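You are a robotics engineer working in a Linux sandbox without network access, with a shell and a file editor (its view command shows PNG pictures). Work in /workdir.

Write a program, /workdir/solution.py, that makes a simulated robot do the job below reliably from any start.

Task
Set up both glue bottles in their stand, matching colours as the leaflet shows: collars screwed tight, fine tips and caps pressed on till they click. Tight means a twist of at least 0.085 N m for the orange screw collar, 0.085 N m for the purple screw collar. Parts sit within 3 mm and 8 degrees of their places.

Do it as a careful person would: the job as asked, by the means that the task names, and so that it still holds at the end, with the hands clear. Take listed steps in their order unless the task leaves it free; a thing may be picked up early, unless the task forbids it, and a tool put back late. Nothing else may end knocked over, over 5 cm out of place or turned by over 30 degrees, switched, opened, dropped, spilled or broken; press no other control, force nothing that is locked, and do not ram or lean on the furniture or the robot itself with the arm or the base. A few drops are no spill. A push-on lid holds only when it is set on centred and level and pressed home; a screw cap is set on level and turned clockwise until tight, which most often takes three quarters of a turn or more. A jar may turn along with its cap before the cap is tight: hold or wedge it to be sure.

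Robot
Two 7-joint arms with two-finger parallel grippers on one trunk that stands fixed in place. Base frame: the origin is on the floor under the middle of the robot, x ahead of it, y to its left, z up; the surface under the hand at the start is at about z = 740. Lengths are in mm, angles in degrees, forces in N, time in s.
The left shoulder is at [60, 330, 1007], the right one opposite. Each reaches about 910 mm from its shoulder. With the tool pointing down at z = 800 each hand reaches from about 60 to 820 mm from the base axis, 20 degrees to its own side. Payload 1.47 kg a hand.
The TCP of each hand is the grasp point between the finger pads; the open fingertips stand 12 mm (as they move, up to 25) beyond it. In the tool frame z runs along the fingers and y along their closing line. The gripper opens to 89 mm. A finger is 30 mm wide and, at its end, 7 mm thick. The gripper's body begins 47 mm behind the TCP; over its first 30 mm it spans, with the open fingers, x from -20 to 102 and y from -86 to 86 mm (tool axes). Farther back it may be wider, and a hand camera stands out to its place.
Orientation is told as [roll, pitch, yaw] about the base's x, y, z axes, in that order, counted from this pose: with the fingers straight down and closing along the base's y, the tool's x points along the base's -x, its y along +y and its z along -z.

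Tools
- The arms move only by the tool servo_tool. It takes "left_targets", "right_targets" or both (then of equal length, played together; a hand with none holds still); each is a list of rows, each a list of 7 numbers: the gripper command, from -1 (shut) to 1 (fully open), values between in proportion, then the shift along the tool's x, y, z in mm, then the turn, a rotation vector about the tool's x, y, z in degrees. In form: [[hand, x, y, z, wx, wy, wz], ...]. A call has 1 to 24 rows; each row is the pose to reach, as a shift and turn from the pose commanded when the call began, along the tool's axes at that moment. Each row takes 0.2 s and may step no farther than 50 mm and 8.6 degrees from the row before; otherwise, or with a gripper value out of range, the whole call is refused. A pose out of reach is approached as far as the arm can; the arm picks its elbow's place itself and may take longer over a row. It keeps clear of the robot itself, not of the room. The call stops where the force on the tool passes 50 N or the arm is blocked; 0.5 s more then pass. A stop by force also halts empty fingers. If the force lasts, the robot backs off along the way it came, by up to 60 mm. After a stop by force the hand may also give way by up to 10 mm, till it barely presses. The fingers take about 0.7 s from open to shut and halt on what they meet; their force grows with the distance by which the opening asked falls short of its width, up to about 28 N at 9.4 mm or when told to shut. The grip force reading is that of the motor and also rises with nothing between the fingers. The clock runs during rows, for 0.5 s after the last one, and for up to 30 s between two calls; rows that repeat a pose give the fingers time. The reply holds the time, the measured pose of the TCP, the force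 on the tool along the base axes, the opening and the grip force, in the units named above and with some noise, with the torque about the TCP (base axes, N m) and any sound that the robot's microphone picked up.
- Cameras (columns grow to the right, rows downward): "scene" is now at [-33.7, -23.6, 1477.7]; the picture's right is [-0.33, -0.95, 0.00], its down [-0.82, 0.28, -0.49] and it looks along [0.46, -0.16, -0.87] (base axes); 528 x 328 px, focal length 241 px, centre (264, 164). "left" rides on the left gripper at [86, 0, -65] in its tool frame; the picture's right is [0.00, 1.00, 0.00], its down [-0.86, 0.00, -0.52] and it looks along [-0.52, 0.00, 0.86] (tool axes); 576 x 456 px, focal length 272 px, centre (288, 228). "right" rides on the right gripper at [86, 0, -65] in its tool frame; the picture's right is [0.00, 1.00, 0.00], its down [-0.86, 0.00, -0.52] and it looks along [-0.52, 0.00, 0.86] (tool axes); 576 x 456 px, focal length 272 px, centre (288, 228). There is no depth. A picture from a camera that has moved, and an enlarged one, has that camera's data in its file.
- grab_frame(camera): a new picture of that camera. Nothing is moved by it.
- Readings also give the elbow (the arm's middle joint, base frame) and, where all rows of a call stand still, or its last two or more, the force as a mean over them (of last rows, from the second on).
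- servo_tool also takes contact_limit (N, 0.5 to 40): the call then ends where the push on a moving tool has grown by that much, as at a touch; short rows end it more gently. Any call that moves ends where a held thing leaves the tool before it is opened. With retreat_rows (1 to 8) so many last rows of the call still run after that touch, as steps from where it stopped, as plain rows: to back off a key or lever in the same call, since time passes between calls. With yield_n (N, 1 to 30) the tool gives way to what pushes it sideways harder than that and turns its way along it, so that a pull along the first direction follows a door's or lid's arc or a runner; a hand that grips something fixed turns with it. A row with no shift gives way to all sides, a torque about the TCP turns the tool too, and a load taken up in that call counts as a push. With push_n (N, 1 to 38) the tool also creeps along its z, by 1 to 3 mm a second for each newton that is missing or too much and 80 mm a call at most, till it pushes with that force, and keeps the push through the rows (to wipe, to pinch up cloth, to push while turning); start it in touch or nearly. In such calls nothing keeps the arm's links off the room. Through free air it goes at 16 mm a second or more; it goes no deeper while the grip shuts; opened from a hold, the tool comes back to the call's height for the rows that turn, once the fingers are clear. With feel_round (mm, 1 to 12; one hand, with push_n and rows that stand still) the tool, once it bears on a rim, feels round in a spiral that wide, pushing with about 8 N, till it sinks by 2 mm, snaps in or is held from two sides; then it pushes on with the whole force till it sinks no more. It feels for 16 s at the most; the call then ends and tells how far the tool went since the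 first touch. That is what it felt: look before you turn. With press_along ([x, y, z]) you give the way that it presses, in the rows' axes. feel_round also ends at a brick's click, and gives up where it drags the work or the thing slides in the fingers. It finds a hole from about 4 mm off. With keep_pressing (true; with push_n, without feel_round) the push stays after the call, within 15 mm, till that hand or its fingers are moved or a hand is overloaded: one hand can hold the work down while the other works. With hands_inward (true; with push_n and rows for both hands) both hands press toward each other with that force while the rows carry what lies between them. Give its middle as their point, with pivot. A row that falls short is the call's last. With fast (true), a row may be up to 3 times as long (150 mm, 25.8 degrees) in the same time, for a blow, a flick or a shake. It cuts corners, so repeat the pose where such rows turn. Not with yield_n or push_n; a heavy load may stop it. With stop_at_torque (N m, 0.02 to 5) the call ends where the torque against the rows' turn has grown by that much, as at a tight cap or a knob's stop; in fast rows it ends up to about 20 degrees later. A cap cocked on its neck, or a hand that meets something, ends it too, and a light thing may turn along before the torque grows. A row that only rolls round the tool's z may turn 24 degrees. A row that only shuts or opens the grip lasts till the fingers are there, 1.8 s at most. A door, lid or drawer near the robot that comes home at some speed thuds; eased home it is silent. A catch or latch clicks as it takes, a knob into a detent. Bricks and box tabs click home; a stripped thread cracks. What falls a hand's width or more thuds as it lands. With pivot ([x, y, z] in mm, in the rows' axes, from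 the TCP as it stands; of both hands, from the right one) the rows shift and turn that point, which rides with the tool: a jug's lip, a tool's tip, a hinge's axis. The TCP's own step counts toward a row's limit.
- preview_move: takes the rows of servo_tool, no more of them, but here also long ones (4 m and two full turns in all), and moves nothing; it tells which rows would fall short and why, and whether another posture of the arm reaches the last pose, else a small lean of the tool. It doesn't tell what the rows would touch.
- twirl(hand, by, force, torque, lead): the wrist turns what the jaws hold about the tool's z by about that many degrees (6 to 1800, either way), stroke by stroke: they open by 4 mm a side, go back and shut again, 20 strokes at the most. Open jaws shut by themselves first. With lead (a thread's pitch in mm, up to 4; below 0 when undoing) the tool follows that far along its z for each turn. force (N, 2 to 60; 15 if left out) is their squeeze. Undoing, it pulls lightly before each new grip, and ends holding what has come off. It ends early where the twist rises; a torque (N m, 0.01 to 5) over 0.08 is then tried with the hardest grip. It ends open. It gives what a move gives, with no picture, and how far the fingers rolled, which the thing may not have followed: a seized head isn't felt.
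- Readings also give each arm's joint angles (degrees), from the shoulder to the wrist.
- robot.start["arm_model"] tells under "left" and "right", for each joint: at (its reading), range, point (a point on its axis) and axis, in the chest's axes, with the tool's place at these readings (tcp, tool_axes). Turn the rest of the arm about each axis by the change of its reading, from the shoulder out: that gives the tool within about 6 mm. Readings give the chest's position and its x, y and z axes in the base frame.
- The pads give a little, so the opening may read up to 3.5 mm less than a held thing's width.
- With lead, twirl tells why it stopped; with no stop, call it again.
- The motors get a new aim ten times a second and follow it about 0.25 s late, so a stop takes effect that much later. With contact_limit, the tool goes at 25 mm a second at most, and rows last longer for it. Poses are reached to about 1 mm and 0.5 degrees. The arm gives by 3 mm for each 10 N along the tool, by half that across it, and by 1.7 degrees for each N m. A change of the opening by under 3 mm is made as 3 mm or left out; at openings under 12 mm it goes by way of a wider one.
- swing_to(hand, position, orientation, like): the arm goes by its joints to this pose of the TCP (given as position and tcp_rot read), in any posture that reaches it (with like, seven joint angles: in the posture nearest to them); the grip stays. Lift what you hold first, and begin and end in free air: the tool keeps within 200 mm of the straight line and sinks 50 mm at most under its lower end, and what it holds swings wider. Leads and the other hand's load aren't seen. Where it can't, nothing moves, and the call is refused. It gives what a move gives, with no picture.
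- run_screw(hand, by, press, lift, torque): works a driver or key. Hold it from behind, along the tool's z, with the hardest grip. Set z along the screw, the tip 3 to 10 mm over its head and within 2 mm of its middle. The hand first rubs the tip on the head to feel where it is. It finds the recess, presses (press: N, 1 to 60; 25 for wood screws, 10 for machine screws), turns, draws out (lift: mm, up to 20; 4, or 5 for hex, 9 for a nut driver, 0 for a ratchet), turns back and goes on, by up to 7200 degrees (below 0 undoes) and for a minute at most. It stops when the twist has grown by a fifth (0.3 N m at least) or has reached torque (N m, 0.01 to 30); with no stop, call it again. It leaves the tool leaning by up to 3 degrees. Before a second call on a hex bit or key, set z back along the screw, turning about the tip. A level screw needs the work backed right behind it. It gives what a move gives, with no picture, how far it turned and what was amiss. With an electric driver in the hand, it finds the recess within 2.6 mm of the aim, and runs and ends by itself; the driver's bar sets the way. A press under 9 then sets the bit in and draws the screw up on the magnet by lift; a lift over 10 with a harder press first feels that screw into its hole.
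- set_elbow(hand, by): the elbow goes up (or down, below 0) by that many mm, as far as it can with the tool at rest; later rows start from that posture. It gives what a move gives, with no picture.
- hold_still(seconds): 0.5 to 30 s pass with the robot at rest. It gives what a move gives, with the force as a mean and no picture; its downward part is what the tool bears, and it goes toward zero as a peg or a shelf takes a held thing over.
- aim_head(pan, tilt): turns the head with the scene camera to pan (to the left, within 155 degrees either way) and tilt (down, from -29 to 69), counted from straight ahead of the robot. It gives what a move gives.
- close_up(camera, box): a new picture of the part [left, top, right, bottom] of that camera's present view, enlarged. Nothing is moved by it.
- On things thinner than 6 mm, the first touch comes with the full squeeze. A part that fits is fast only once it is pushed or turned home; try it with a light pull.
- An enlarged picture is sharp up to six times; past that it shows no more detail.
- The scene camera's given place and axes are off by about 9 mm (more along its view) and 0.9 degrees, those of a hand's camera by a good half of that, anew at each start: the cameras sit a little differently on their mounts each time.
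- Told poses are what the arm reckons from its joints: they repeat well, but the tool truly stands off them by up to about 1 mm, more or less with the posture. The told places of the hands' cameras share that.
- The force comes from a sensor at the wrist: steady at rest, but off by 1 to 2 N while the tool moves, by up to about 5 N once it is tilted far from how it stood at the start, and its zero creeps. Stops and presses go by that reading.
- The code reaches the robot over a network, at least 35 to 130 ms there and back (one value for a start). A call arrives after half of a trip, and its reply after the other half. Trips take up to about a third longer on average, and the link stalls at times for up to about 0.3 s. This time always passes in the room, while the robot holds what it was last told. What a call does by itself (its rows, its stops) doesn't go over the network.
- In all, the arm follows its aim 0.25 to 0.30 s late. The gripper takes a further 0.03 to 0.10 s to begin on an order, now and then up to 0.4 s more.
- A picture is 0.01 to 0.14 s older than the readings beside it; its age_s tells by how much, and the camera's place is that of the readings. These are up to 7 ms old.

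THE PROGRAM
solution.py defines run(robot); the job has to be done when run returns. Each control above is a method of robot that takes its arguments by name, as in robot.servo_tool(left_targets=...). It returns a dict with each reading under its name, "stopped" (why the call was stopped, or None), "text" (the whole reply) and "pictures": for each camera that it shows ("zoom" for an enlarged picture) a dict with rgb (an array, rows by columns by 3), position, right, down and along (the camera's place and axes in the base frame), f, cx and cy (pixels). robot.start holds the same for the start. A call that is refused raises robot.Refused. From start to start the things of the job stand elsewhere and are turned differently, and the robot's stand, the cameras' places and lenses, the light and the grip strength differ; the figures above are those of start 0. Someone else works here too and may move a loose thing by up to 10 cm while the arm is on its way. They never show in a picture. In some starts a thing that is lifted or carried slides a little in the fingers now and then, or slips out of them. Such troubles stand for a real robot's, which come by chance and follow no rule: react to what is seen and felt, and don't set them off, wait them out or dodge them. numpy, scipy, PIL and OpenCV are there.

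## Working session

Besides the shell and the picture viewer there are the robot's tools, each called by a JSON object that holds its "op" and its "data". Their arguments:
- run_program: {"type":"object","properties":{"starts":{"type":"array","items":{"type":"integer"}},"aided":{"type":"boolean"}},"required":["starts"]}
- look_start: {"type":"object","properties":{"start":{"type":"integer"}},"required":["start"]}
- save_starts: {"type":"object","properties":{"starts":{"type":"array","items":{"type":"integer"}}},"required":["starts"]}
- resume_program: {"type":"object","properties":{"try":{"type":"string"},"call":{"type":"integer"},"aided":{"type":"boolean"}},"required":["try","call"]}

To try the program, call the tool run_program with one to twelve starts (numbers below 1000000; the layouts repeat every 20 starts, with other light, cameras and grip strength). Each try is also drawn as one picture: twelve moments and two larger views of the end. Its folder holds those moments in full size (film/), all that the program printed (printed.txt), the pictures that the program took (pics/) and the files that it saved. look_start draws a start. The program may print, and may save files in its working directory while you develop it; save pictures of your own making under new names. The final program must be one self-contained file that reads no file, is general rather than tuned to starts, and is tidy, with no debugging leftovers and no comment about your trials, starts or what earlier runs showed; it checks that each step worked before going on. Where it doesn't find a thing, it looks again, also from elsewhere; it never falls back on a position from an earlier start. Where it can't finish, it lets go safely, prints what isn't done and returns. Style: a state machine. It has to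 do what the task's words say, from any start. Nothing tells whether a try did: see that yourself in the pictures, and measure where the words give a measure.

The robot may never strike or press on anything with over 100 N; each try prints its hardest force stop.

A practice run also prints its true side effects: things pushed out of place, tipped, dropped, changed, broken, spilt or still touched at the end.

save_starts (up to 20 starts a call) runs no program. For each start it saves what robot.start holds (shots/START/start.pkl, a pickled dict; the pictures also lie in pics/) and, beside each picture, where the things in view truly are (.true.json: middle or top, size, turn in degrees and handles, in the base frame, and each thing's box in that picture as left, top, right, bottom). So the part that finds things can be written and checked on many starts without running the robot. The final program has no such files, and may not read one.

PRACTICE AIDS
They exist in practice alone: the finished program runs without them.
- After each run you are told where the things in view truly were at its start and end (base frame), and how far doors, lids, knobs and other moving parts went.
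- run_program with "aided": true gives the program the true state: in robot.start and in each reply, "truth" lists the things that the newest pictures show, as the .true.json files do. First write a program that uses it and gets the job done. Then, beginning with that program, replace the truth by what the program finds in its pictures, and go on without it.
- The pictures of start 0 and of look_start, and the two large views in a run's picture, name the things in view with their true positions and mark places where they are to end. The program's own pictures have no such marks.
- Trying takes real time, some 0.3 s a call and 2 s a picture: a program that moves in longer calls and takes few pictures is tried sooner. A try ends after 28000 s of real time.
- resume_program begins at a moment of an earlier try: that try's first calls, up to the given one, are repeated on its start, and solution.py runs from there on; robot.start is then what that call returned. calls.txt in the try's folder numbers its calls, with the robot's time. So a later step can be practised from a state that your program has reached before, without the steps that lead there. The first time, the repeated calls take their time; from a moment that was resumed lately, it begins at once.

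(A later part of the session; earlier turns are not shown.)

```bash
cd /workdir && ls && wc -l src/*.py dev/*.py && ls runs | tail -20
```

```text
build.py
dev
lg.py
lg2.py
m.py
mont.py
pics
runs
shots
solution.py
src
start0
t1.py
t2.py
t3.py
t4.py
t5.py
t6.py
t7.py
t8.py
tab.py
v
   327 src/a_base.py
    79 src/b_view.py
   133 src/c_stand.py
    47 src/d_leaflet.py
   232 src/e_parts.py
   380 src/f_scene.py
   117 src/g_find.py
   454 src/h_job.py
    46 dev/collect1.py
    41 dev/e1.py
    43 dev/e10.py
    23 dev/e11.py
    13 dev/e12.py
    47 dev/e2.py
    18 dev/e3.py
    25 dev/e4.py
    19 dev/e5.py
    24 dev/e6.py
    28 dev/e7.py
    33 dev/e8.py
    23 dev/e9.py
     4 dev/ed.py
   109 dev/hook.py
     4 dev/hook_common.py
    41 dev/off.py
    22 dev/replay.py
   334 dev/solution_collector.py
    39 dev/x_bot.py
    66 dev/x_cal.py
    60 dev/x_core.py
    56 dev/x_geo.py
  2887 total
025_start35
025_start36
025_start37
025_start38
025_start39
025_start44
025_start45
026_start1
027_start0
027_start12
027_start14
027_start16
027_start17
027_start19
027_start2
027_start3
027_start4
027_start5
027_start7
027_start9
```

```bash
cd /workdir && cat src/h_job.py
```

```text
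# ------------------------------------------------------------------------------------------------ handling

LIGHT_PUSH, FIRM_PUSH = 4.0, 39.0
TIGHT_TWIST = 0.14
THREAD_PITCH = 1.75
SOCKET_PLAY = 12.0


def centred(hold):
    """A part's pose in the tool's frame once the pads have centred it and squared its axis."""
    axis = hold.axis * (1, 0, 1)
    squaring = turn(*np.degrees(np.cross(hold.axis, unit(axis))))
    return Pose(hold.p * (1, 0, 1), squaring @ hold.R)


def reach_in(hand, goal):
    """Go gently to the goal; a touch just short of it is the ground."""
    if hand.line(goal, pace=4, contact_limit=4):
        short = np.linalg.norm(goal.p - hand.pose.p)
        hand.line(hand.pose.advanced(-1))
        if short > 3.5:
            raise Trouble(f"the {hand.name} fingers touched something")


def shut_on(hand, width):
    """Shut the fingers; tells whether they hold something this wide."""
    hand.grip(0)
    return -2.5 < hand.gap - width < 1.5


def release(hand):
    hand.grip(hand.gap + 14)
    if hand.load:
        hand.load.pose, hand.load = hand.pose @ hand.hold, None
    hand.line(hand.pose.advanced(-75))


def bear(hand, goal, down, loaded):
    """One step along the upright through the goal.  A load bends the arm outward, which is made up for."""
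    pose = hand.pose
    shift = 0.85 * (goal.p - pose.p) * (1, 1, 0) - down * (UP + 0.22 * loaded * level(hand.arm.bearing(goal.p)))
    return hand.servo([np.r_[shift @ pose.R, 0.5 * turn_of(pose.R.T @ goal.R)]] * 2)


def press(hand, goal, force, overrun, keep=1.5):
    """Bear down till a click, a force or an overrun of the goal, then ease off to a small push.

    Tells whether it clicked, and how far above the goal the tool came to rest.
    """
    zero, clicked = hand.push, False
    for _ in range(50):
        if clicked or hand.push - zero > force or hand.pose.p[2] < goal.p[2] - overrun:
            break
        reply = bear(hand, goal, 2.5, hand.push - zero > 2)
        clicked = re.search(r"heard:.*(snap|click)", reply["text"]) is not None
    height = hand.pose.p[2] - goal.p[2]
    for _ in range(20):
        if hand.push - zero < keep:
            break
        bear(hand, goal, -np.clip((hand.push - zero - keep) / 2, 0.8, 5), True)
    return clicked, height


def roll(hand, angle, pace, lead=0.0, axis=UP, **options):
    """Turn clockwise about an axis of the tool and follow a thread; tells whether something stopped it."""
    count = int(np.ceil(abs(angle) / pace))
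    rows = [np.r_[axis * lead / 360, axis] * angle * (index + 1) / count for index in range(count)]
    return bool(rows and hand.servo(rows, **options)["stopped"])


# --------------------------------------------------------------------------------------- the state machine

class State(Enum):
    SURVEY = auto()
    CHOOSE = auto()
    FIND = auto()
    PICK = auto()
    RAKE = auto()
    HAND_OVER = auto()
    LAY_DOWN = auto()
    ALIGN = auto()
    STAND_IN = auto()
    START_THREAD = auto()
    SCREW = auto()
    PRESS = auto()
    CHECK = auto()
    REGRIP = auto()
    SQUARE = auto()
    RECOVER = auto()
    FINISH = auto()
    DONE = auto()


class Job:
    """Each state is the method of its name, which returns the next state."""

    MOST_TRIES = 14
    MOST_TROUBLES = 40

    def __init__(self, robot):
        link = Link(robot)
        self.hands = left, right = Hand(link, "left"), Hand(link, "right")
        left.other, right.other = right, left
        self.scene = Scene()
        self.survey_places = list(SURVEY_PLACES)
        self.calibrated = False
        self.reviewed = False
        self.part = None    # the part that is being worked on
        self.hand = None    # the hand that works on it

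    def run(self):
        state, troubles = State.SURVEY, 0
        while state is not State.DONE:
            try:
                state = getattr(self, state.name.lower())()
            except Trouble as trouble:
                print(f"{state.name}: {trouble}")
                troubles += 1
                state = State.RECOVER if troubles < self.MOST_TROUBLES else State.FINISH

    def park_both(self):
        with suppress(Trouble):
            park(self.scene, self.hands[0])
        for hand in self.hands[::-1]:
            park(self.scene, hand)

    def goal(self, height, camera_heading=None):
        """The pose of the working hand that has its load at this height over its seat."""
        if camera_heading is None:
            camera_heading = heading(self.hand.pose.R[:, 1]) + 90
        return tool_over(self.scene.seat(self.part), self.part.shape, self.hand.hold, camera_heading, height)

    def reach_for(self, part, hand, grip):
        """Bring the open fingers round a part, after a last look from just before it."""
        self.hand = hand
        hand.grip(grip.opening)
        standoff = finger_reach(grip.opening) - grip.hold(part.shape.body.points)[:, 2].min() + 20
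        travel(self.scene, hand, (part.pose @ grip.hold.inverse).advanced(-standoff))
        view = look(hand, part.middle, 0.6 * part.shape.body.top + 12)
        seen = best_fit(self.scene, part, [view], [part.pose], shift=(4, 4, 0.3), tilt=(1, 1, 6))
        shift = seen.pose(part.shape.paint.middle) - part.middle
        if seen.support < 0.45 or np.linalg.norm(shift) > 4:
            raise Trouble(f"the {part} is not where it was")
        part.pose = part.pose.turned(UP * turn_of(seen.pose.R @ part.pose.R.T), part.middle).moved(shift * (1, 1, 0))
        goal = part.pose @ grip.hold.inverse
        hand.settle(goal.advanced(15 - standoff))
        reach_in(hand, goal)

    def grasp(self, part, choice):
        if choice is None:
            raise Trouble(f"no grip fits the {part} where it is")
        hand, grip = choice
        self.reach_for(part, hand, grip)
        hand.hold = centred(hand.pose.inverse @ part.pose)
        if not shut_on(hand, grip.width):
            raise Trouble(f"the fingers did not get the {part}")

    def survey(self):
        if not self.survey_places:
            return State.FINISH
        self.park_both()
        wide = survey(self.scene, self.hands, self.survey_places.pop(0))
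        locate_fixtures(self.scene, self.hands, wide)
        self.calibrated = True
        search(self.scene, self.hands, wide)
        return State.CHOOSE

    def choose(self):
        """Go on with the first part that is not yet fitted; at the end look at both bottles once more."""
        scene = self.scene
        left = [part for part in scene.parts.values()
                if not part.fitted and all(each.tries < self.MOST_TRIES for each in scene.stack(part))]
        if not left and not self.reviewed:
            self.reviewed = True
            for part in scene.placed([self.part]):
                part.fitted &= part.kind != "cap"
            return State.CHOOSE
        if not left:
            return State.FINISH
        self.part = part = left[0]
        part.tries += 1
        on_stack = part.pose is None or np.linalg.norm((part.pose.p - scene.seat(part).p)[:2]) < 12
        return State.CHECK if on_stack else State.FIND

    def find(self):
        """Look closely at the part where it was last seen; if it is not there, search from more and more places."""
        scene, part = self.scene, self.part
        for places in (None, *SURVEY_PLACES):
            if places:
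                search(scene, self.hands, survey(scene, self.hands, places))
            if part.pose:
                study(scene, self.hands, part.middle, 75 if part.kind == "bottle" else 60)
            if part.pose:
                return State.PICK
        part.tries += self.MOST_TRIES // 2
        raise Trouble(f"the {part} is nowhere to be seen")

    def pick(self):
        scene, part = self.scene, self.part
        self.park_both()
        onward = plan_pick(scene, self.hands, part)
        if not onward and plan_rake(scene, self.hands, part):
            return State.RAKE
        self.grasp(part, onward or plan_pick(scene, self.hands, part, onward=False))
        hand = self.hand
        hand.load, part.pose, part.tight = part, None, False
        if hand.line(hand.pose.moved(45 * UP), pace=15) or hand.gap < 3:
            raise Trouble(f"the {part} did not come along")
        if not onward:
            return State.LAY_DOWN
        return State.ALIGN if along_fingers(hand.hold) else State.HAND_OVER

    def rake(self):
        """Draw the part out of its corner between the open fingers, which also keep it from rolling away."""
        hand, grip, shift = plan_rake(self.scene, self.hands, self.part)
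        self.reach_for(self.part, hand, grip)
        hand.line(hand.pose.moved(shift), pace=2, contact_limit=10)
        hand.line(hand.pose.moved(-0.1 * shift), pace=1)
        hand.line(hand.pose.advanced(-60))
        self.part.pose = self.part.pose.moved(0.8 * shift)
        return State.CHOOSE

    def hand_over(self):
        """The other hand takes the part along its axis, so that its mouth points away from the fingers."""
        scene, part, giver, taker = self.scene, self.part, self.hand, self.hand.other

        def plan():
            grip = next(takeover(part.shape, giver.hold, giver.gap), None)
            if grip is None:
                raise Trouble(f"the {part} cannot be handed over as it is held")
            return grip, giver.pose @ giver.hold @ grip.hold.inverse

        if not travel_to_any(scene, giver, offers(scene, giver)):
            raise Trouble(f"there is no room to hand the {part} over")
        grip, goal = plan()
        standoff = part.shape.body.top - part.shape.end_depth + 20
        taker.grip(grip.opening)
        travel(scene, taker, goal.advanced(-standoff))
        middle = (giver.pose @ giver.hold)(part.shape.paint.middle)
        measure_hold(scene, giver, [look(hand, middle, 0.5 * part.shape.body.top + 12) for hand in (giver, taker)])
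        grip, goal = plan()
        taker.line(goal.advanced(-standoff))
        taker.settle(goal.advanced(15 - standoff))
        reach_in(taker, goal)
        for _ in range(2):
            hold = centred(taker.pose.inverse @ giver.pose @ giver.hold)
            if shut_on(taker, grip.width):
                break
            taker.grip(grip.opening)
            taker.line(taker.pose.advanced(-2))
        else:
            raise Trouble(f"the {taker.name} fingers did not get the {part}")
        giver.grip(giver.gap + 14)
        giver.load, taker.load, taker.hold, self.hand = None, part, hold, taker
        giver.line(giver.pose.advanced(-45).moved(15 * taker.pose.axis))
        return State.ALIGN

    def lay_down(self):
        """Rest the part on the board, to take it again in a better grip."""
        scene, hand = self.scene, self.hand
        park(scene, hand.other)
        if not travel_to_any(scene, hand, [tool.moved(30 * UP) for tool in resting_places(scene, hand)]):
            raise Trouble(f"there is no room to lay the {self.part} down")
        hand.line(hand.pose.moved(-40 * UP), pace=4, contact_limit=3)
        release(hand)
        return State.CHOOSE

    def align(self):
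        """Hold the part over its seat and let both cameras bring it into line."""
        scene, part, hand, observer = self.scene, self.part, self.hand, self.hand.other
        shape, below = part.shape, scene.stack(part)[-2:-1]
        park(scene, observer)
        headings = (0, -30 * hand.side, 30 * hand.side) if shape.round else (90 * hand.side, -90 * hand.side, 0)
        if not travel_to_any(scene, hand, [self.goal(shape.entry + 16, angle) for angle in headings]):
            raise Trouble(f"the {part} cannot be brought to its seat")
        points = np.concatenate([(hand.pose @ hand.hold)(shape.paint.points[::9]),
                                 *(each.pose(each.shape.paint.points[::9]) for each in below)])
        points = points[points[:, 2] > scene.stand.p[2] + 5]
        own = heading(hand.pose.R[:, 0])
        angles = [angle for angle in observer.side * np.arange(30, 151, 15) if abs(level(angle - own)[1]) > 0.6]
        places = sorted(itertools.product(angles, (14, 24), (200, 230, 270)),
                        key=lambda place: place[2] / 100 + place[1] / 15 + 2 * abs(level(place[0] - own)[0]))
        observer.grip(45)
        if not travel_to_any(scene, observer, viewpoints(scene, observer, points, places, below)):
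            raise Trouble(f"the {observer.name} hand finds no place to look from")
        middle, radius = (points.min(axis=0) + points.max(axis=0)) / 2 - 5 * UP, np.ptp(points[:, 2]) / 2 + 14
        for _ in range(5):
            views = [look(each, middle, radius) for each in (hand, observer)]
            measure_hold(scene, hand, views)
            for each in below:
                if not measure_fitted(scene, each, views, [(shape.paint, hand.pose @ hand.hold)]):
                    each.fitted = False
                    raise Trouble(f"the {each} is not in its place")
            if angle_between(hand.hold.axis, -UP) > shape.most_skew:
                raise Trouble(f"the {part} sits askew in the fingers")
            goal = self.goal(shape.entry + 5)
            way = hand.step_to(goal)
            if np.linalg.norm(way[:3]) < 1.2 and np.linalg.norm(way[3:]) < 1.5:
                return {"bottle": State.STAND_IN, "collar": State.START_THREAD}.get(part.kind, State.PRESS)
            hand.line(goal)
            hand.settle(goal)
        raise Trouble(f"the {part} does not come into line")

    def stand_in(self):
        _, height = press(self.hand, self.goal(0), LIGHT_PUSH + 2, 8)
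        if height > 3:
            raise Trouble(f"the {self.part} does not go into its socket")
        self.part.tight = True
        release(self.hand)
        return State.CHOOSE

    def start_thread(self):
        """Set the collar on the neck and give it a first turn about its own axis before the fingers let go."""
        hand, part = self.hand, self.part
        park(self.scene, hand.other)
        hand.settle(self.goal(part.shape.entry + 3))
        _, height = press(hand, self.goal(0), LIGHT_PUSH - 1, 0, keep=5)
        if hand.gap < 3 or abs(height - part.shape.entry) > 5:
            raise Trouble(f"the {part} did not come to rest on the neck")
        angle = min(wrap(heading(hand.pose.R[:, 0]) - hand.arm.bearing(hand.pose.p)) + 140, 150)
        about = dict(axis=-hand.hold.axis, pivot=hand.hold.p.tolist())
        before = hand.pose
        if roll(hand, angle, 8, THREAD_PITCH, stop_at_torque=0.06, **about):
            roll(hand, -abs(turn_of(before.R.T @ hand.pose.R)[2]) - 10, 8, THREAD_PITCH, **about)
            raise Trouble(f"the {part} does not take the thread")
        part.pose, hand.load = hand.pose @ hand.hold, None
        return State.SCREW

    def screw(self):
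        """Turn the collar stroke by stroke till the wrist feels it tight, then turn the bottle back square."""
        scene, hand, part = self.scene, self.hand, self.part
        width, centre = hand.gap, scene.seat(part).advanced(part.shape.end_depth + 1 + finger_reach(hand.gap)).p
        bearing = hand.arm.bearing(centre)
        for _ in range(16):
            hand.grip(width + 12)
            now = heading(hand.pose.R[:, 1]) + 90
            hand.line(Pose(centre, tool_down(now)))
            roll(hand, wrap(now - bearing) - 140, 22)
            hand.settle(Pose(centre, tool_down(bearing + 140)))
            zero = hand.twist
            if not shut_on(hand, width):
                raise Trouble(f"the {part} is not on the neck")
            if roll(hand, 260, 13, THREAD_PITCH, stop_at_torque=0.06):
                for _ in range(10):
                    roll(hand, 4, 4)
                    if hand.twist - zero > TIGHT_TWIST:
                        part.tight = True
                        roll(hand, -SOCKET_PLAY, 4, stop_at_torque=TIGHT_TWIST + 0.03)
                        part.pose = scene.seat(part)
                        release(hand)
                        return State.CHOOSE
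        raise Trouble(f"the {part} does not come tight")

    def press(self):
        """Press a tip or cap on till it clicks; a cap that slides in the fingers is pressed from above."""
        hand, part = self.hand, self.part
        clicked, height = press(hand, self.goal(0), FIRM_PUSH, 7)
        if not clicked and height > 3.5:
            raise Trouble(f"the {part} does not go on")
        release(hand)
        part.pose, part.tight = self.scene.seat(part), True
        if not clicked and part.kind == "cap":
            hand.grip(0)
            top = Pose(part.pose.advanced(part.shape.body.top + finger_reach(0)).p, tool_down(0))
            hand.line(top.advanced(-12))
            press(hand, top, FIRM_PUSH, 4)
            release(hand)
        return State.CHOOSE

    def check(self):
        """Look at the bottle from two sides: is the part on it, home and upright, and the bottle square?"""
        scene, part = self.scene, self.part
        shape, stack, socket = part.shape, scene.stack(part), scene.socket(part.colour)
        hand = nearer(self.hands, socket.p - scene.stand.p)
        top = scene.seat(part).p[2] + shape.body.top + shape.entry / 2 - socket.p[2]
        points = np.array([socket.p + 12 * level(angle) + height * UP
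                           for angle in range(0, 360, 90) for height in np.linspace(5, top, 6)])
        places = [(angle * hand.side, elevation, distance) for elevation, distance in ((20, 230), (30, 260))
                  for angle in (50, 130, 35, 115, 65, 145, 90, 15)]
        views = look_twice(scene, hand, points, top / 2 + 14, places, stack)
        part.pose = None
        for each in stack[:-1]:
            measure_fitted(scene, each, views, [(shape.paint, scene.seat(part))])
        seat = scene.seat(part)
        guesses = [seat.advanced(height).turned(lean, seat.advanced(height).p) for height in np.arange(0, shape.entry + 2, 4)
                   for lean in ((0, 0, 0), (15, 0, 0), (-15, 0, 0), (0, 15, 0), (0, -15, 0))]
        sighting = best_fit(scene, part, views, guesses, shift=5, tilt=10)
        off = seat.inverse(sighting.pose.p)
        if sighting.support < 0.5 or np.linalg.norm(off[:2]) > 12:
            return State.FIND
        part.pose = sighting.pose
        in_line = np.linalg.norm(off[:2]) < (3.5 if part.kind == "bottle" else 2) and part.pose.tilt < 6
        if in_line and abs(off[2]) < shape.home and (part.tight or part.kind == "bottle"):
            shift, twist = self.play()
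            untidy = abs(twist) > 4 or (part.kind == "cap" and np.linalg.norm(shift) > 1.6)
            if untidy and len(stack) > 1 and part.tries < self.MOST_TRIES - 4:
                return State.SQUARE
            part.fitted = True
            print(f"the {part} is in its place")
            return State.CHOOSE
        return State.REGRIP if in_line and part.kind != "bottle" else State.PICK

    def play(self):
        """The level shift and the turn that would bring the bottle to the middle of its socket."""
        bottle, socket = self.scene.stack(self.part)[0].pose, self.scene.socket(self.part.colour)
        return (socket.p - bottle.p) * (1, 1, 0), wrap(heading(socket.R[:, 1]) - heading(bottle.R[:, 1]), 180)

    def regrip(self):
        """Take hold again of a part that is on but not home."""
        self.park_both()
        self.grasp(self.part, plan_pick(self.scene, self.hands, self.part))
        return State.SCREW if self.part.kind == "collar" else State.PRESS

    def square(self):
        """Set the bottle square and centred in its socket, holding it by its tight collar."""
        collar = self.scene.parts[self.part.colour, "collar"]
        self.park_both()
        self.grasp(collar, plan_pick(self.scene, self.hands, collar))
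        (shift, twist), pose = self.play(), self.hand.pose
        self.hand.settle(pose.turned(twist * UP, pose.p).moved(shift))
        release(self.hand)
        return State.CHOOSE

    def recover(self):
        """Draw both hands back, the empty one first; a part that is still held is laid down."""
        for hand in sorted(self.hands, key=lambda each: each.load is not None):
            if hand.load and hand.gap < 3:
                hand.load = None
            if not hand.load and hand.opening == 0:
                hand.grip(hand.gap + 14)
            if self.scene.free_air(hand, hand.pose) < AIR:
                hand.line(hand.pose.advanced(-70))
        if not self.calibrated:
            return State.SURVEY
        return State.LAY_DOWN if self.hand and self.hand.load else State.CHOOSE

    def finish(self):
        """Let go of what is held, clear the hands and tell what is not done."""
        for hand in self.hands:
            with suppress(Trouble):
                if hand.load:
                    hand.line(hand.pose.moved((TABLE - hand.pose.p[2]) * UP), pace=5, contact_limit=4)
                    release(hand)
        with suppress(Trouble):
            self.park_both()
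        undone = [str(part) for part in self.scene.parts.values() if not part.fitted]
        print("not done: " + ", ".join(undone) if undone else "both glue bottles are set up")
        return State.DONE


def run(robot):
    Job(robot).run()
```

```bash
cd /workdir && cat src/a_base.py src/b_view.py
```

```text
"""Set up two glue bottles: stand them in their sockets, screw the collars tight, press tips and caps on.

Lengths are in mm, angles in degrees, forces in N and torques in N m.  A part's frame has its origin in
the middle of its mouth (a bottle's: of its base) and its z along its axis, upward once it is fitted.
"""
import itertools
import re
from contextlib import suppress
from dataclasses import dataclass, replace
from enum import Enum, auto
from functools import cached_property, lru_cache

import cv2
import numpy as np
from scipy.linalg import block_diag
from scipy.optimize import least_squares
from scipy.spatial.transform import Rotation

UP = np.array([0.0, 0.0, 1.0])
TABLE = 740.0
COLOURS = ("orange", "purple")
KINDS = ("bottle", "collar", "tip", "cap")


class Trouble(Exception):
    """A step did not work; the state machine recovers and tries it again."""


# ---------------------------------------------------------------------------------------------- geometry

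def turn(*vector):
    """The rotation matrix of a rotation vector."""
    return cv2.Rodrigues(np.radians(np.array(vector, float)))[0]


def turn_of(matrix):
    """The rotation vector of a rotation matrix."""
    return Rotation.from_matrix(matrix).as_rotvec(degrees=True)


def unit(vector):
    vector = np.asarray(vector, float)
    return vector / np.maximum(np.linalg.norm(vector, axis=-1, keepdims=True), 1e-9)


def wrap(angle, period=360.0):
    return (angle + period / 2) % period - period / 2


def heading(vector):
    return np.degrees(np.arctan2(vector[1], vector[0]))


def level(angle):
    """The level unit vector with this heading."""
    return np.array([np.cos(np.radians(angle)), np.sin(np.radians(angle)), 0.0])


def angle_between(a, b):
    return np.degrees(np.arccos(np.clip(unit(a) @ unit(b), -1, 1)))


def axes(z, y):
    """A rotation matrix with this z axis and its y axis as near to y as can be."""
    z = unit(z)
    x = unit(np.cross(y, z))
    return np.column_stack([x, np.cross(z, x), z])


def tool_down(camera_heading, lean=0.0):
    """Fingers down, the camera toward this heading; a lean above 0 swings the fingers away from that side."""
    return axes(-UP, level(camera_heading - 90)) @ turn(0, -lean, 0)


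@dataclass(frozen=True)
class Pose:
    p: np.ndarray
    R: np.ndarray

    def __call__(self, points):
        return np.asarray(points, float) @ self.R.T + self.p

    def __matmul__(self, other):
        return Pose(self(other.p), self.R @ other.R)

    @property
    def inverse(self):
        return Pose(-self.R.T @ self.p, self.R.T)

    @property
    def axis(self):
        return self.R[:, 2]

    @property
    def tilt(self):
        return angle_between(self.axis, UP)

    def moved(self, shift):
        return Pose(self.p + shift, self.R)

    def advanced(self, distance):
        return self.moved(distance * self.axis)

    def turned(self, vector, about):
        rotation = turn(*vector)
        return Pose(about + rotation @ (self.p - about), rotation @ self.R)


class Boxes:
    """Boxes along the axes of one frame, each given as its lowest and its highest corner."""

    def __init__(self, corners):
        self.low, self.high = np.sort(np.array(corners, float), axis=1).transpose(1, 0, 2)

    def distance(self, points, limit=40.0):
        """How near the nearest of the points comes to a box, up to a limit."""
        near = ((points > self.low.min(axis=0) - limit) & (points < self.high.max(axis=0) + limit)).all(axis=1)
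        outside = np.maximum(np.maximum(self.low - points[near, None], points[near, None] - self.high), 0)
        return float(np.sqrt(np.einsum("ijk,ijk->ij", outside, outside).min(initial=limit ** 2)))

    def cut(self, eye, points):
        """Which of the lines from the eye to these points pass through a box."""
        way = (points - eye)[:, None]
        way = np.where(abs(way) < 1e-9, 1e-9, way)
        a, b = (self.low - eye) / way, (self.high - eye) / way
        enter, leave = np.minimum(a, b).max(axis=2), np.maximum(a, b).min(axis=2)
        return ((enter < leave) & (enter < 1) & (leave > 0)).any(axis=1)

    @cached_property
    def points(self):
        """Points along the edges of the boxes."""
        edges = [np.linspace(corner, np.where(np.arange(3) == along, high, corner), int((high - low)[along] / 12) + 2)
                 for low, high in zip(self.low, self.high) for corner in itertools.product(*zip(low, high))
                 for along in range(3) if corner[along] == low[along]]
        return np.unique(np.concatenate(edges), axis=0)


def separation(first, second):
    """The distance between two bodies, each a pose with its boxes."""
    relative = first[0].inverse @ second[0]
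    return min(first[1].distance(relative(second[1].points)), second[1].distance(relative.inverse(first[1].points)))


def in_sight(eye, points, bodies):
    """Which of the points none of the bodies hides from the eye."""
    hidden = np.zeros(len(points), bool)
    for pose, boxes in bodies:
        hidden |= boxes.cut(pose.inverse(eye), pose.inverse(points))
    return ~hidden


# ------------------------------------------------------------------------------------------ the grippers

TOOL_ZERO = np.diag([-1.0, 1.0, -1.0])
CAMERA = Pose(np.array([86.3, 0.0, -65.2]), axes([-0.5173, 0, 0.8558], [-0.8558, 0, -0.5173]))
CAMERA_DIP = 58.85
FULL_OPENING = 89.0
FINGER_HALF_WIDTH = 15.5
PAD_SETBACK = 1.5


def finger_reach(gap):
    """How far the fingertips stand beyond the TCP."""
    return float(np.interp(gap, [25, 40, 60, 89], [25, 24, 21, 12]))


@lru_cache(None)
def gripper_boxes(gap, fingers_only=False):
    inner, end, wide = gap / 2, finger_reach(gap), FINGER_HALF_WIDTH
    links = np.interp(gap, [0, 28, 56, 89], [52, 65, 77, 87])
    finger = [((-wide, inner, end - 47), (wide, inner + 7, end)),
              ((-10, inner + 7, end - 47), (10, inner + 14, end - 10))]
    body = [((-22, -52, -80), (22, 52, -47)), ((-56, -52, -190), (40, 52, -80))]
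    if not fingers_only:
        finger += [((-14, inner, -80), (14, (inner + 14 + links) / 2, end - 42)),
                   ((-9, inner, -90), (9, links, end - 56))]
        body += [((40, -20, -125), (113, 20, -60)), ((-45, -45, -330), (45, 45, -190))]
    return Boxes(finger + [np.multiply(box, (1, -1, 1)) for box in finger] + body)


class Arm:
    """The joints of one arm."""

    def __init__(self, model, chest):
        self.home = np.array(model["at"], float)
        self.limits = np.array(model["range"], float)
        self.limits[[3, 5], 0] = 20, 0      # elbow and wrist stay bent the same way
        self.points = chest(model["point"])
        self.axes = unit(np.array(model["axis"]) @ chest.R.T)
        self.tool = chest @ Pose(np.array(model["tcp"], float), np.array(model["tool_axes"], float).T)

    def forward(self, joints):
        """The tool's pose, and where each joint's axis lies."""
        p, R, points, directions = np.zeros(3), np.eye(3), [], []
        for point, axis, change in zip(self.points, self.axes, joints - self.home):
            points.append(p + R @ point)
            directions.append(R @ axis)
            R = R @ turn(*axis * change)
            p = points[-1] - R @ point
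        return Pose(p, R) @ self.tool, np.array(points), np.array(directions)

    def stretch(self, point):
        return float(np.linalg.norm((point - self.points[0])[:2]))

    def bearing(self, point):
        return heading(point - self.points[0])

    def solve(self, goal, near=None):
        """Joint angles that reach the pose, or None: near given ones, else with the elbow up and clear of all limits."""
        free, margins = [0, 1, 3, 4, 5, 6], np.array([12, 12, 12, 6, 12, 12, 12]) * (near is None)
        if near is None:
            near = np.array([self.bearing(goal.p) * np.sign(self.axes[0, 2]), 0, 0, 115, 0, 65, 0])
            pose, _, directions = self.forward(near)
            near[6] = wrap(heading(goal.R[:, 1]) - heading(pose.R[:, 1])) * np.sign(directions[6, 2])
        joints = np.array(near, float)
        for _ in range(30):
            pose, points, directions = self.forward(joints)
            error = np.r_[goal.p - pose.p, 200 * np.radians(turn_of(goal.R @ pose.R.T))]
            if np.linalg.norm(error) < 0.3:
                joints = wrap(joints)
                inside = (joints > self.limits[:, 0] + margins) & (joints < self.limits[:, 1] - margins)
                return joints if inside.all() else None
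            jacobian = np.c_[np.cross(directions, pose.p - points), 200 * directions].T[:, free]
            step = np.degrees(np.linalg.solve(jacobian.T @ jacobian + 25 * np.eye(6), jacobian.T @ error))
            joints[free] += step * min(1, 20 / abs(step).max())
        return None


class Link:
    """Calls to the robot, and its latest readings."""

    def __init__(self, robot):
        self.robot = robot
        self.readings = dict(robot.start)

    def __call__(self, control, **arguments):
        try:
            reply = getattr(self.robot, control)(**arguments)
        except self.robot.Refused as refusal:
            raise Trouble(f"{control} was refused: {refusal}") from refusal
        self.readings.update(reply)
        return reply


class Hand:
    """One arm with its gripper and camera.  Poses are in the frame that both hands share."""

    def __init__(self, link, name):
        start = link.readings
        chest = Pose(np.array(start["chest position"], float), np.array(start["chest axes"], float).T)
        self.link, self.name, self.side = link, name, 1 if name == "left" else -1
        self.arm = Arm(start["arm_model"][name], chest)
        self.mount = CAMERA
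        self.offset = np.zeros(3)
        self.wood_tint = 0.3
        self.opening = self.gap
        self.other = None
        self.load = None    # the part that it carries
        self.hold = None    # that part's pose in the tool's frame

    def reading(self, name):
        return np.array(self.link.readings[f"{self.name}_{name}"], float)

    @property
    def pose(self):
        rotation = Rotation.from_euler("xyz", self.reading("tcp_rot"), degrees=True).as_matrix()
        return Pose(self.reading("position") - self.offset, rotation @ TOOL_ZERO)

    @property
    def gap(self):
        return float(self.reading("finger_gap"))

    @property
    def joints(self):
        return self.reading("joint angles")

    @property
    def push(self):
        return float(self.reading("ft_force")[2])

    @property
    def twist(self):
        return float(self.reading("torque")[2])

    def bodies(self, pose, opening=None):
        """The gripper and its load with the tool at this pose."""
        gripper = pose, gripper_boxes(round(opening or self.gap))
        return [gripper, (pose @ self.hold, self.load.shape.body.box)] if self.load else [gripper]

    def servo(self, rows, **options):
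        """Run rows of shift and turn along the tool's axes."""
        command = float(np.clip(2 * self.opening / FULL_OPENING - 1, -1, 1))
        targets = [[command, *map(float, row)] for row in rows]
        return self.link("servo_tool", **{f"{self.name}_targets": targets}, **options)

    def grip(self, opening):
        self.opening = opening
        return self.servo([np.zeros(6)])

    def step_to(self, goal):
        """The row that leads from the present pose to the goal."""
        relative = self.pose.inverse @ goal
        return np.r_[relative.p, turn_of(relative.R)]

    def line(self, goal, pace=35.0, **options):
        """Go straight to the goal by at most pace a row; tells whether something stopped the move."""
        while True:
            way = self.step_to(goal)
            count = int(max(np.ceil(np.linalg.norm(way[:3]) / pace), np.ceil(np.linalg.norm(way[3:]) / 8), 1))
            reply = self.servo([way * (i + 1) / count for i in range(min(count, 24))], **options)
            if reply["stopped"] or count <= 24:
                return bool(reply["stopped"])
            if np.linalg.norm(self.step_to(goal)) > 0.95 * np.linalg.norm(way):
                raise Trouble(f"the {self.name} arm does not get on")

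    def settle(self, goal, within=0.4):
        """Land exactly on the goal: a small hop gets the joints over their friction."""
        for _ in range(4):
            way = self.step_to(goal)
            if np.linalg.norm(way[:2]) < within and abs(way[2]) < 2 * within and np.linalg.norm(way[3:]) < 0.8:
                break
            self.servo([way - [0, 0, 3, 0, 0, 0], way])

    def swing(self, goal, joints):
        orientation = Rotation.from_matrix(goal.R @ TOOL_ZERO).as_euler("xyz", degrees=True)
        return self.link("swing_to", hand=self.name, position=(goal.p + self.offset).tolist(),
                         orientation=orientation.tolist(), like=joints.tolist())


# ------------------------------------------------------------------------------------------------ pictures

class View:
    """A picture from a hand's camera, with the places of both grippers at that moment."""

    def __init__(self, hand, picture):
        self.hand = hand
        self.rgb = cv2.GaussianBlur(np.asarray(picture["rgb"], np.float32), (0, 0), 0.8)
        self.size = np.array(self.rgb.shape[1::-1])
        self.f, self.centre = float(picture["f"]), np.array([picture["cx"], picture["cy"]], float) - 0.5
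        facing = np.array([picture["right"], picture["down"], picture["along"]], float).T
        self.tool = Pose(hand.reading("position"), Rotation.from_matrix(facing @ CAMERA.R.T).as_matrix())
        self.blinds = [(each.pose, gripper_boxes(round(each.gap), each is hand)) for each in (hand, hand.other)]

    @property
    def camera(self):
        return self.tool.moved(-self.hand.offset) @ self.hand.mount

    def project(self, points, camera=None):
        seen = (camera or self.camera).inverse(points)
        return self.f * seen[..., :2] / np.maximum(seen[..., 2:], 1) + self.centre

    def rays(self, pixels):
        slopes = (np.asarray(pixels, float) - self.centre) / self.f
        return unit(np.concatenate([slopes, np.ones_like(slopes[..., :1])], axis=-1) @ self.camera.R.T)

    def at_height(self, pixels, height):
        """Where the rays through these pixels meet a level plane."""
        eye, rays = self.camera.p, self.rays(pixels)
        return eye + rays * (height - eye[2]) / np.minimum(rays[..., 2:], -0.05)

    def scale(self, point):
        """Pixels to a mm at this point."""
        return self.f / max(self.camera.inverse(point)[2], 1)

    def frames(self, points, border=3):
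        pixels = self.project(points)
        return ((pixels > border) & (pixels < self.size - 1 - border)).all(axis=-1)

    def shows(self, points, blinds=()):
        """Which of the points lie in the picture and are hidden by no gripper and none of the blinds."""
        return self.frames(points) & in_sight(self.camera.p, points, [*self.blinds, *blinds])

    @cached_property
    def tints(self):
        """How orange and how purple each pixel is, whatever its brightness."""
        red, green, blue = cv2.split(np.log(self.rgb + 12))
        return {"orange": red - np.maximum(green, blue), "purple": np.minimum(blue - green, red - green + 0.25)}

    def coloured(self, colour):
        return self.tints[colour] > (self.hand.wood_tint + 0.08 if colour == "orange" else 0.2)


def sample(image, pixels, outside=None):
    """The image at a two-dimensional array of pixel places."""
    border = dict(borderMode=cv2.BORDER_REPLICATE) if outside is None else dict(borderValue=outside)
    return cv2.remap(image, np.asarray(pixels, np.float32), None, cv2.INTER_LINEAR, **border)


def find_edges(image, pixels, normals, reach):
    """How far out along each normal the image falls most steeply (a colour image: changes), and by how much."""
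    steps = np.arange(-np.ceil(reach) - 1, np.ceil(reach) + 2)
    lines = pixels[:, None] + steps[:, None] * normals[:, None]
    profile = sum(sample(image, lines + aside * (normals[:, None, ::-1] * [1, -1])) for aside in (-1.5, 0, 1.5)) / 3
    fall = profile[:, :-2] - profile[:, 2:]
    if fall.ndim == 3:
        fall = np.linalg.norm(fall, axis=2)
    rows, best = np.arange(len(fall)), np.clip(fall.argmax(axis=1), 1, fall.shape[1] - 2)
    before, peak, after = fall[rows, best - 1], fall[rows, best], fall[rows, best + 1]
    nudge = np.clip((before - after) / np.minimum(2 * (before - 2 * peak + after), -1e-9), -1, 1)
    return steps[best + 1] + nudge, peak


def grid(low, high, pitch):
    """The points of a level grid, as rows along x."""
    return np.stack(np.meshgrid(np.arange(low[0], high[0], pitch), np.arange(low[1], high[1], pitch), [0.0]),
                    axis=-1)[:, :, 0]
```

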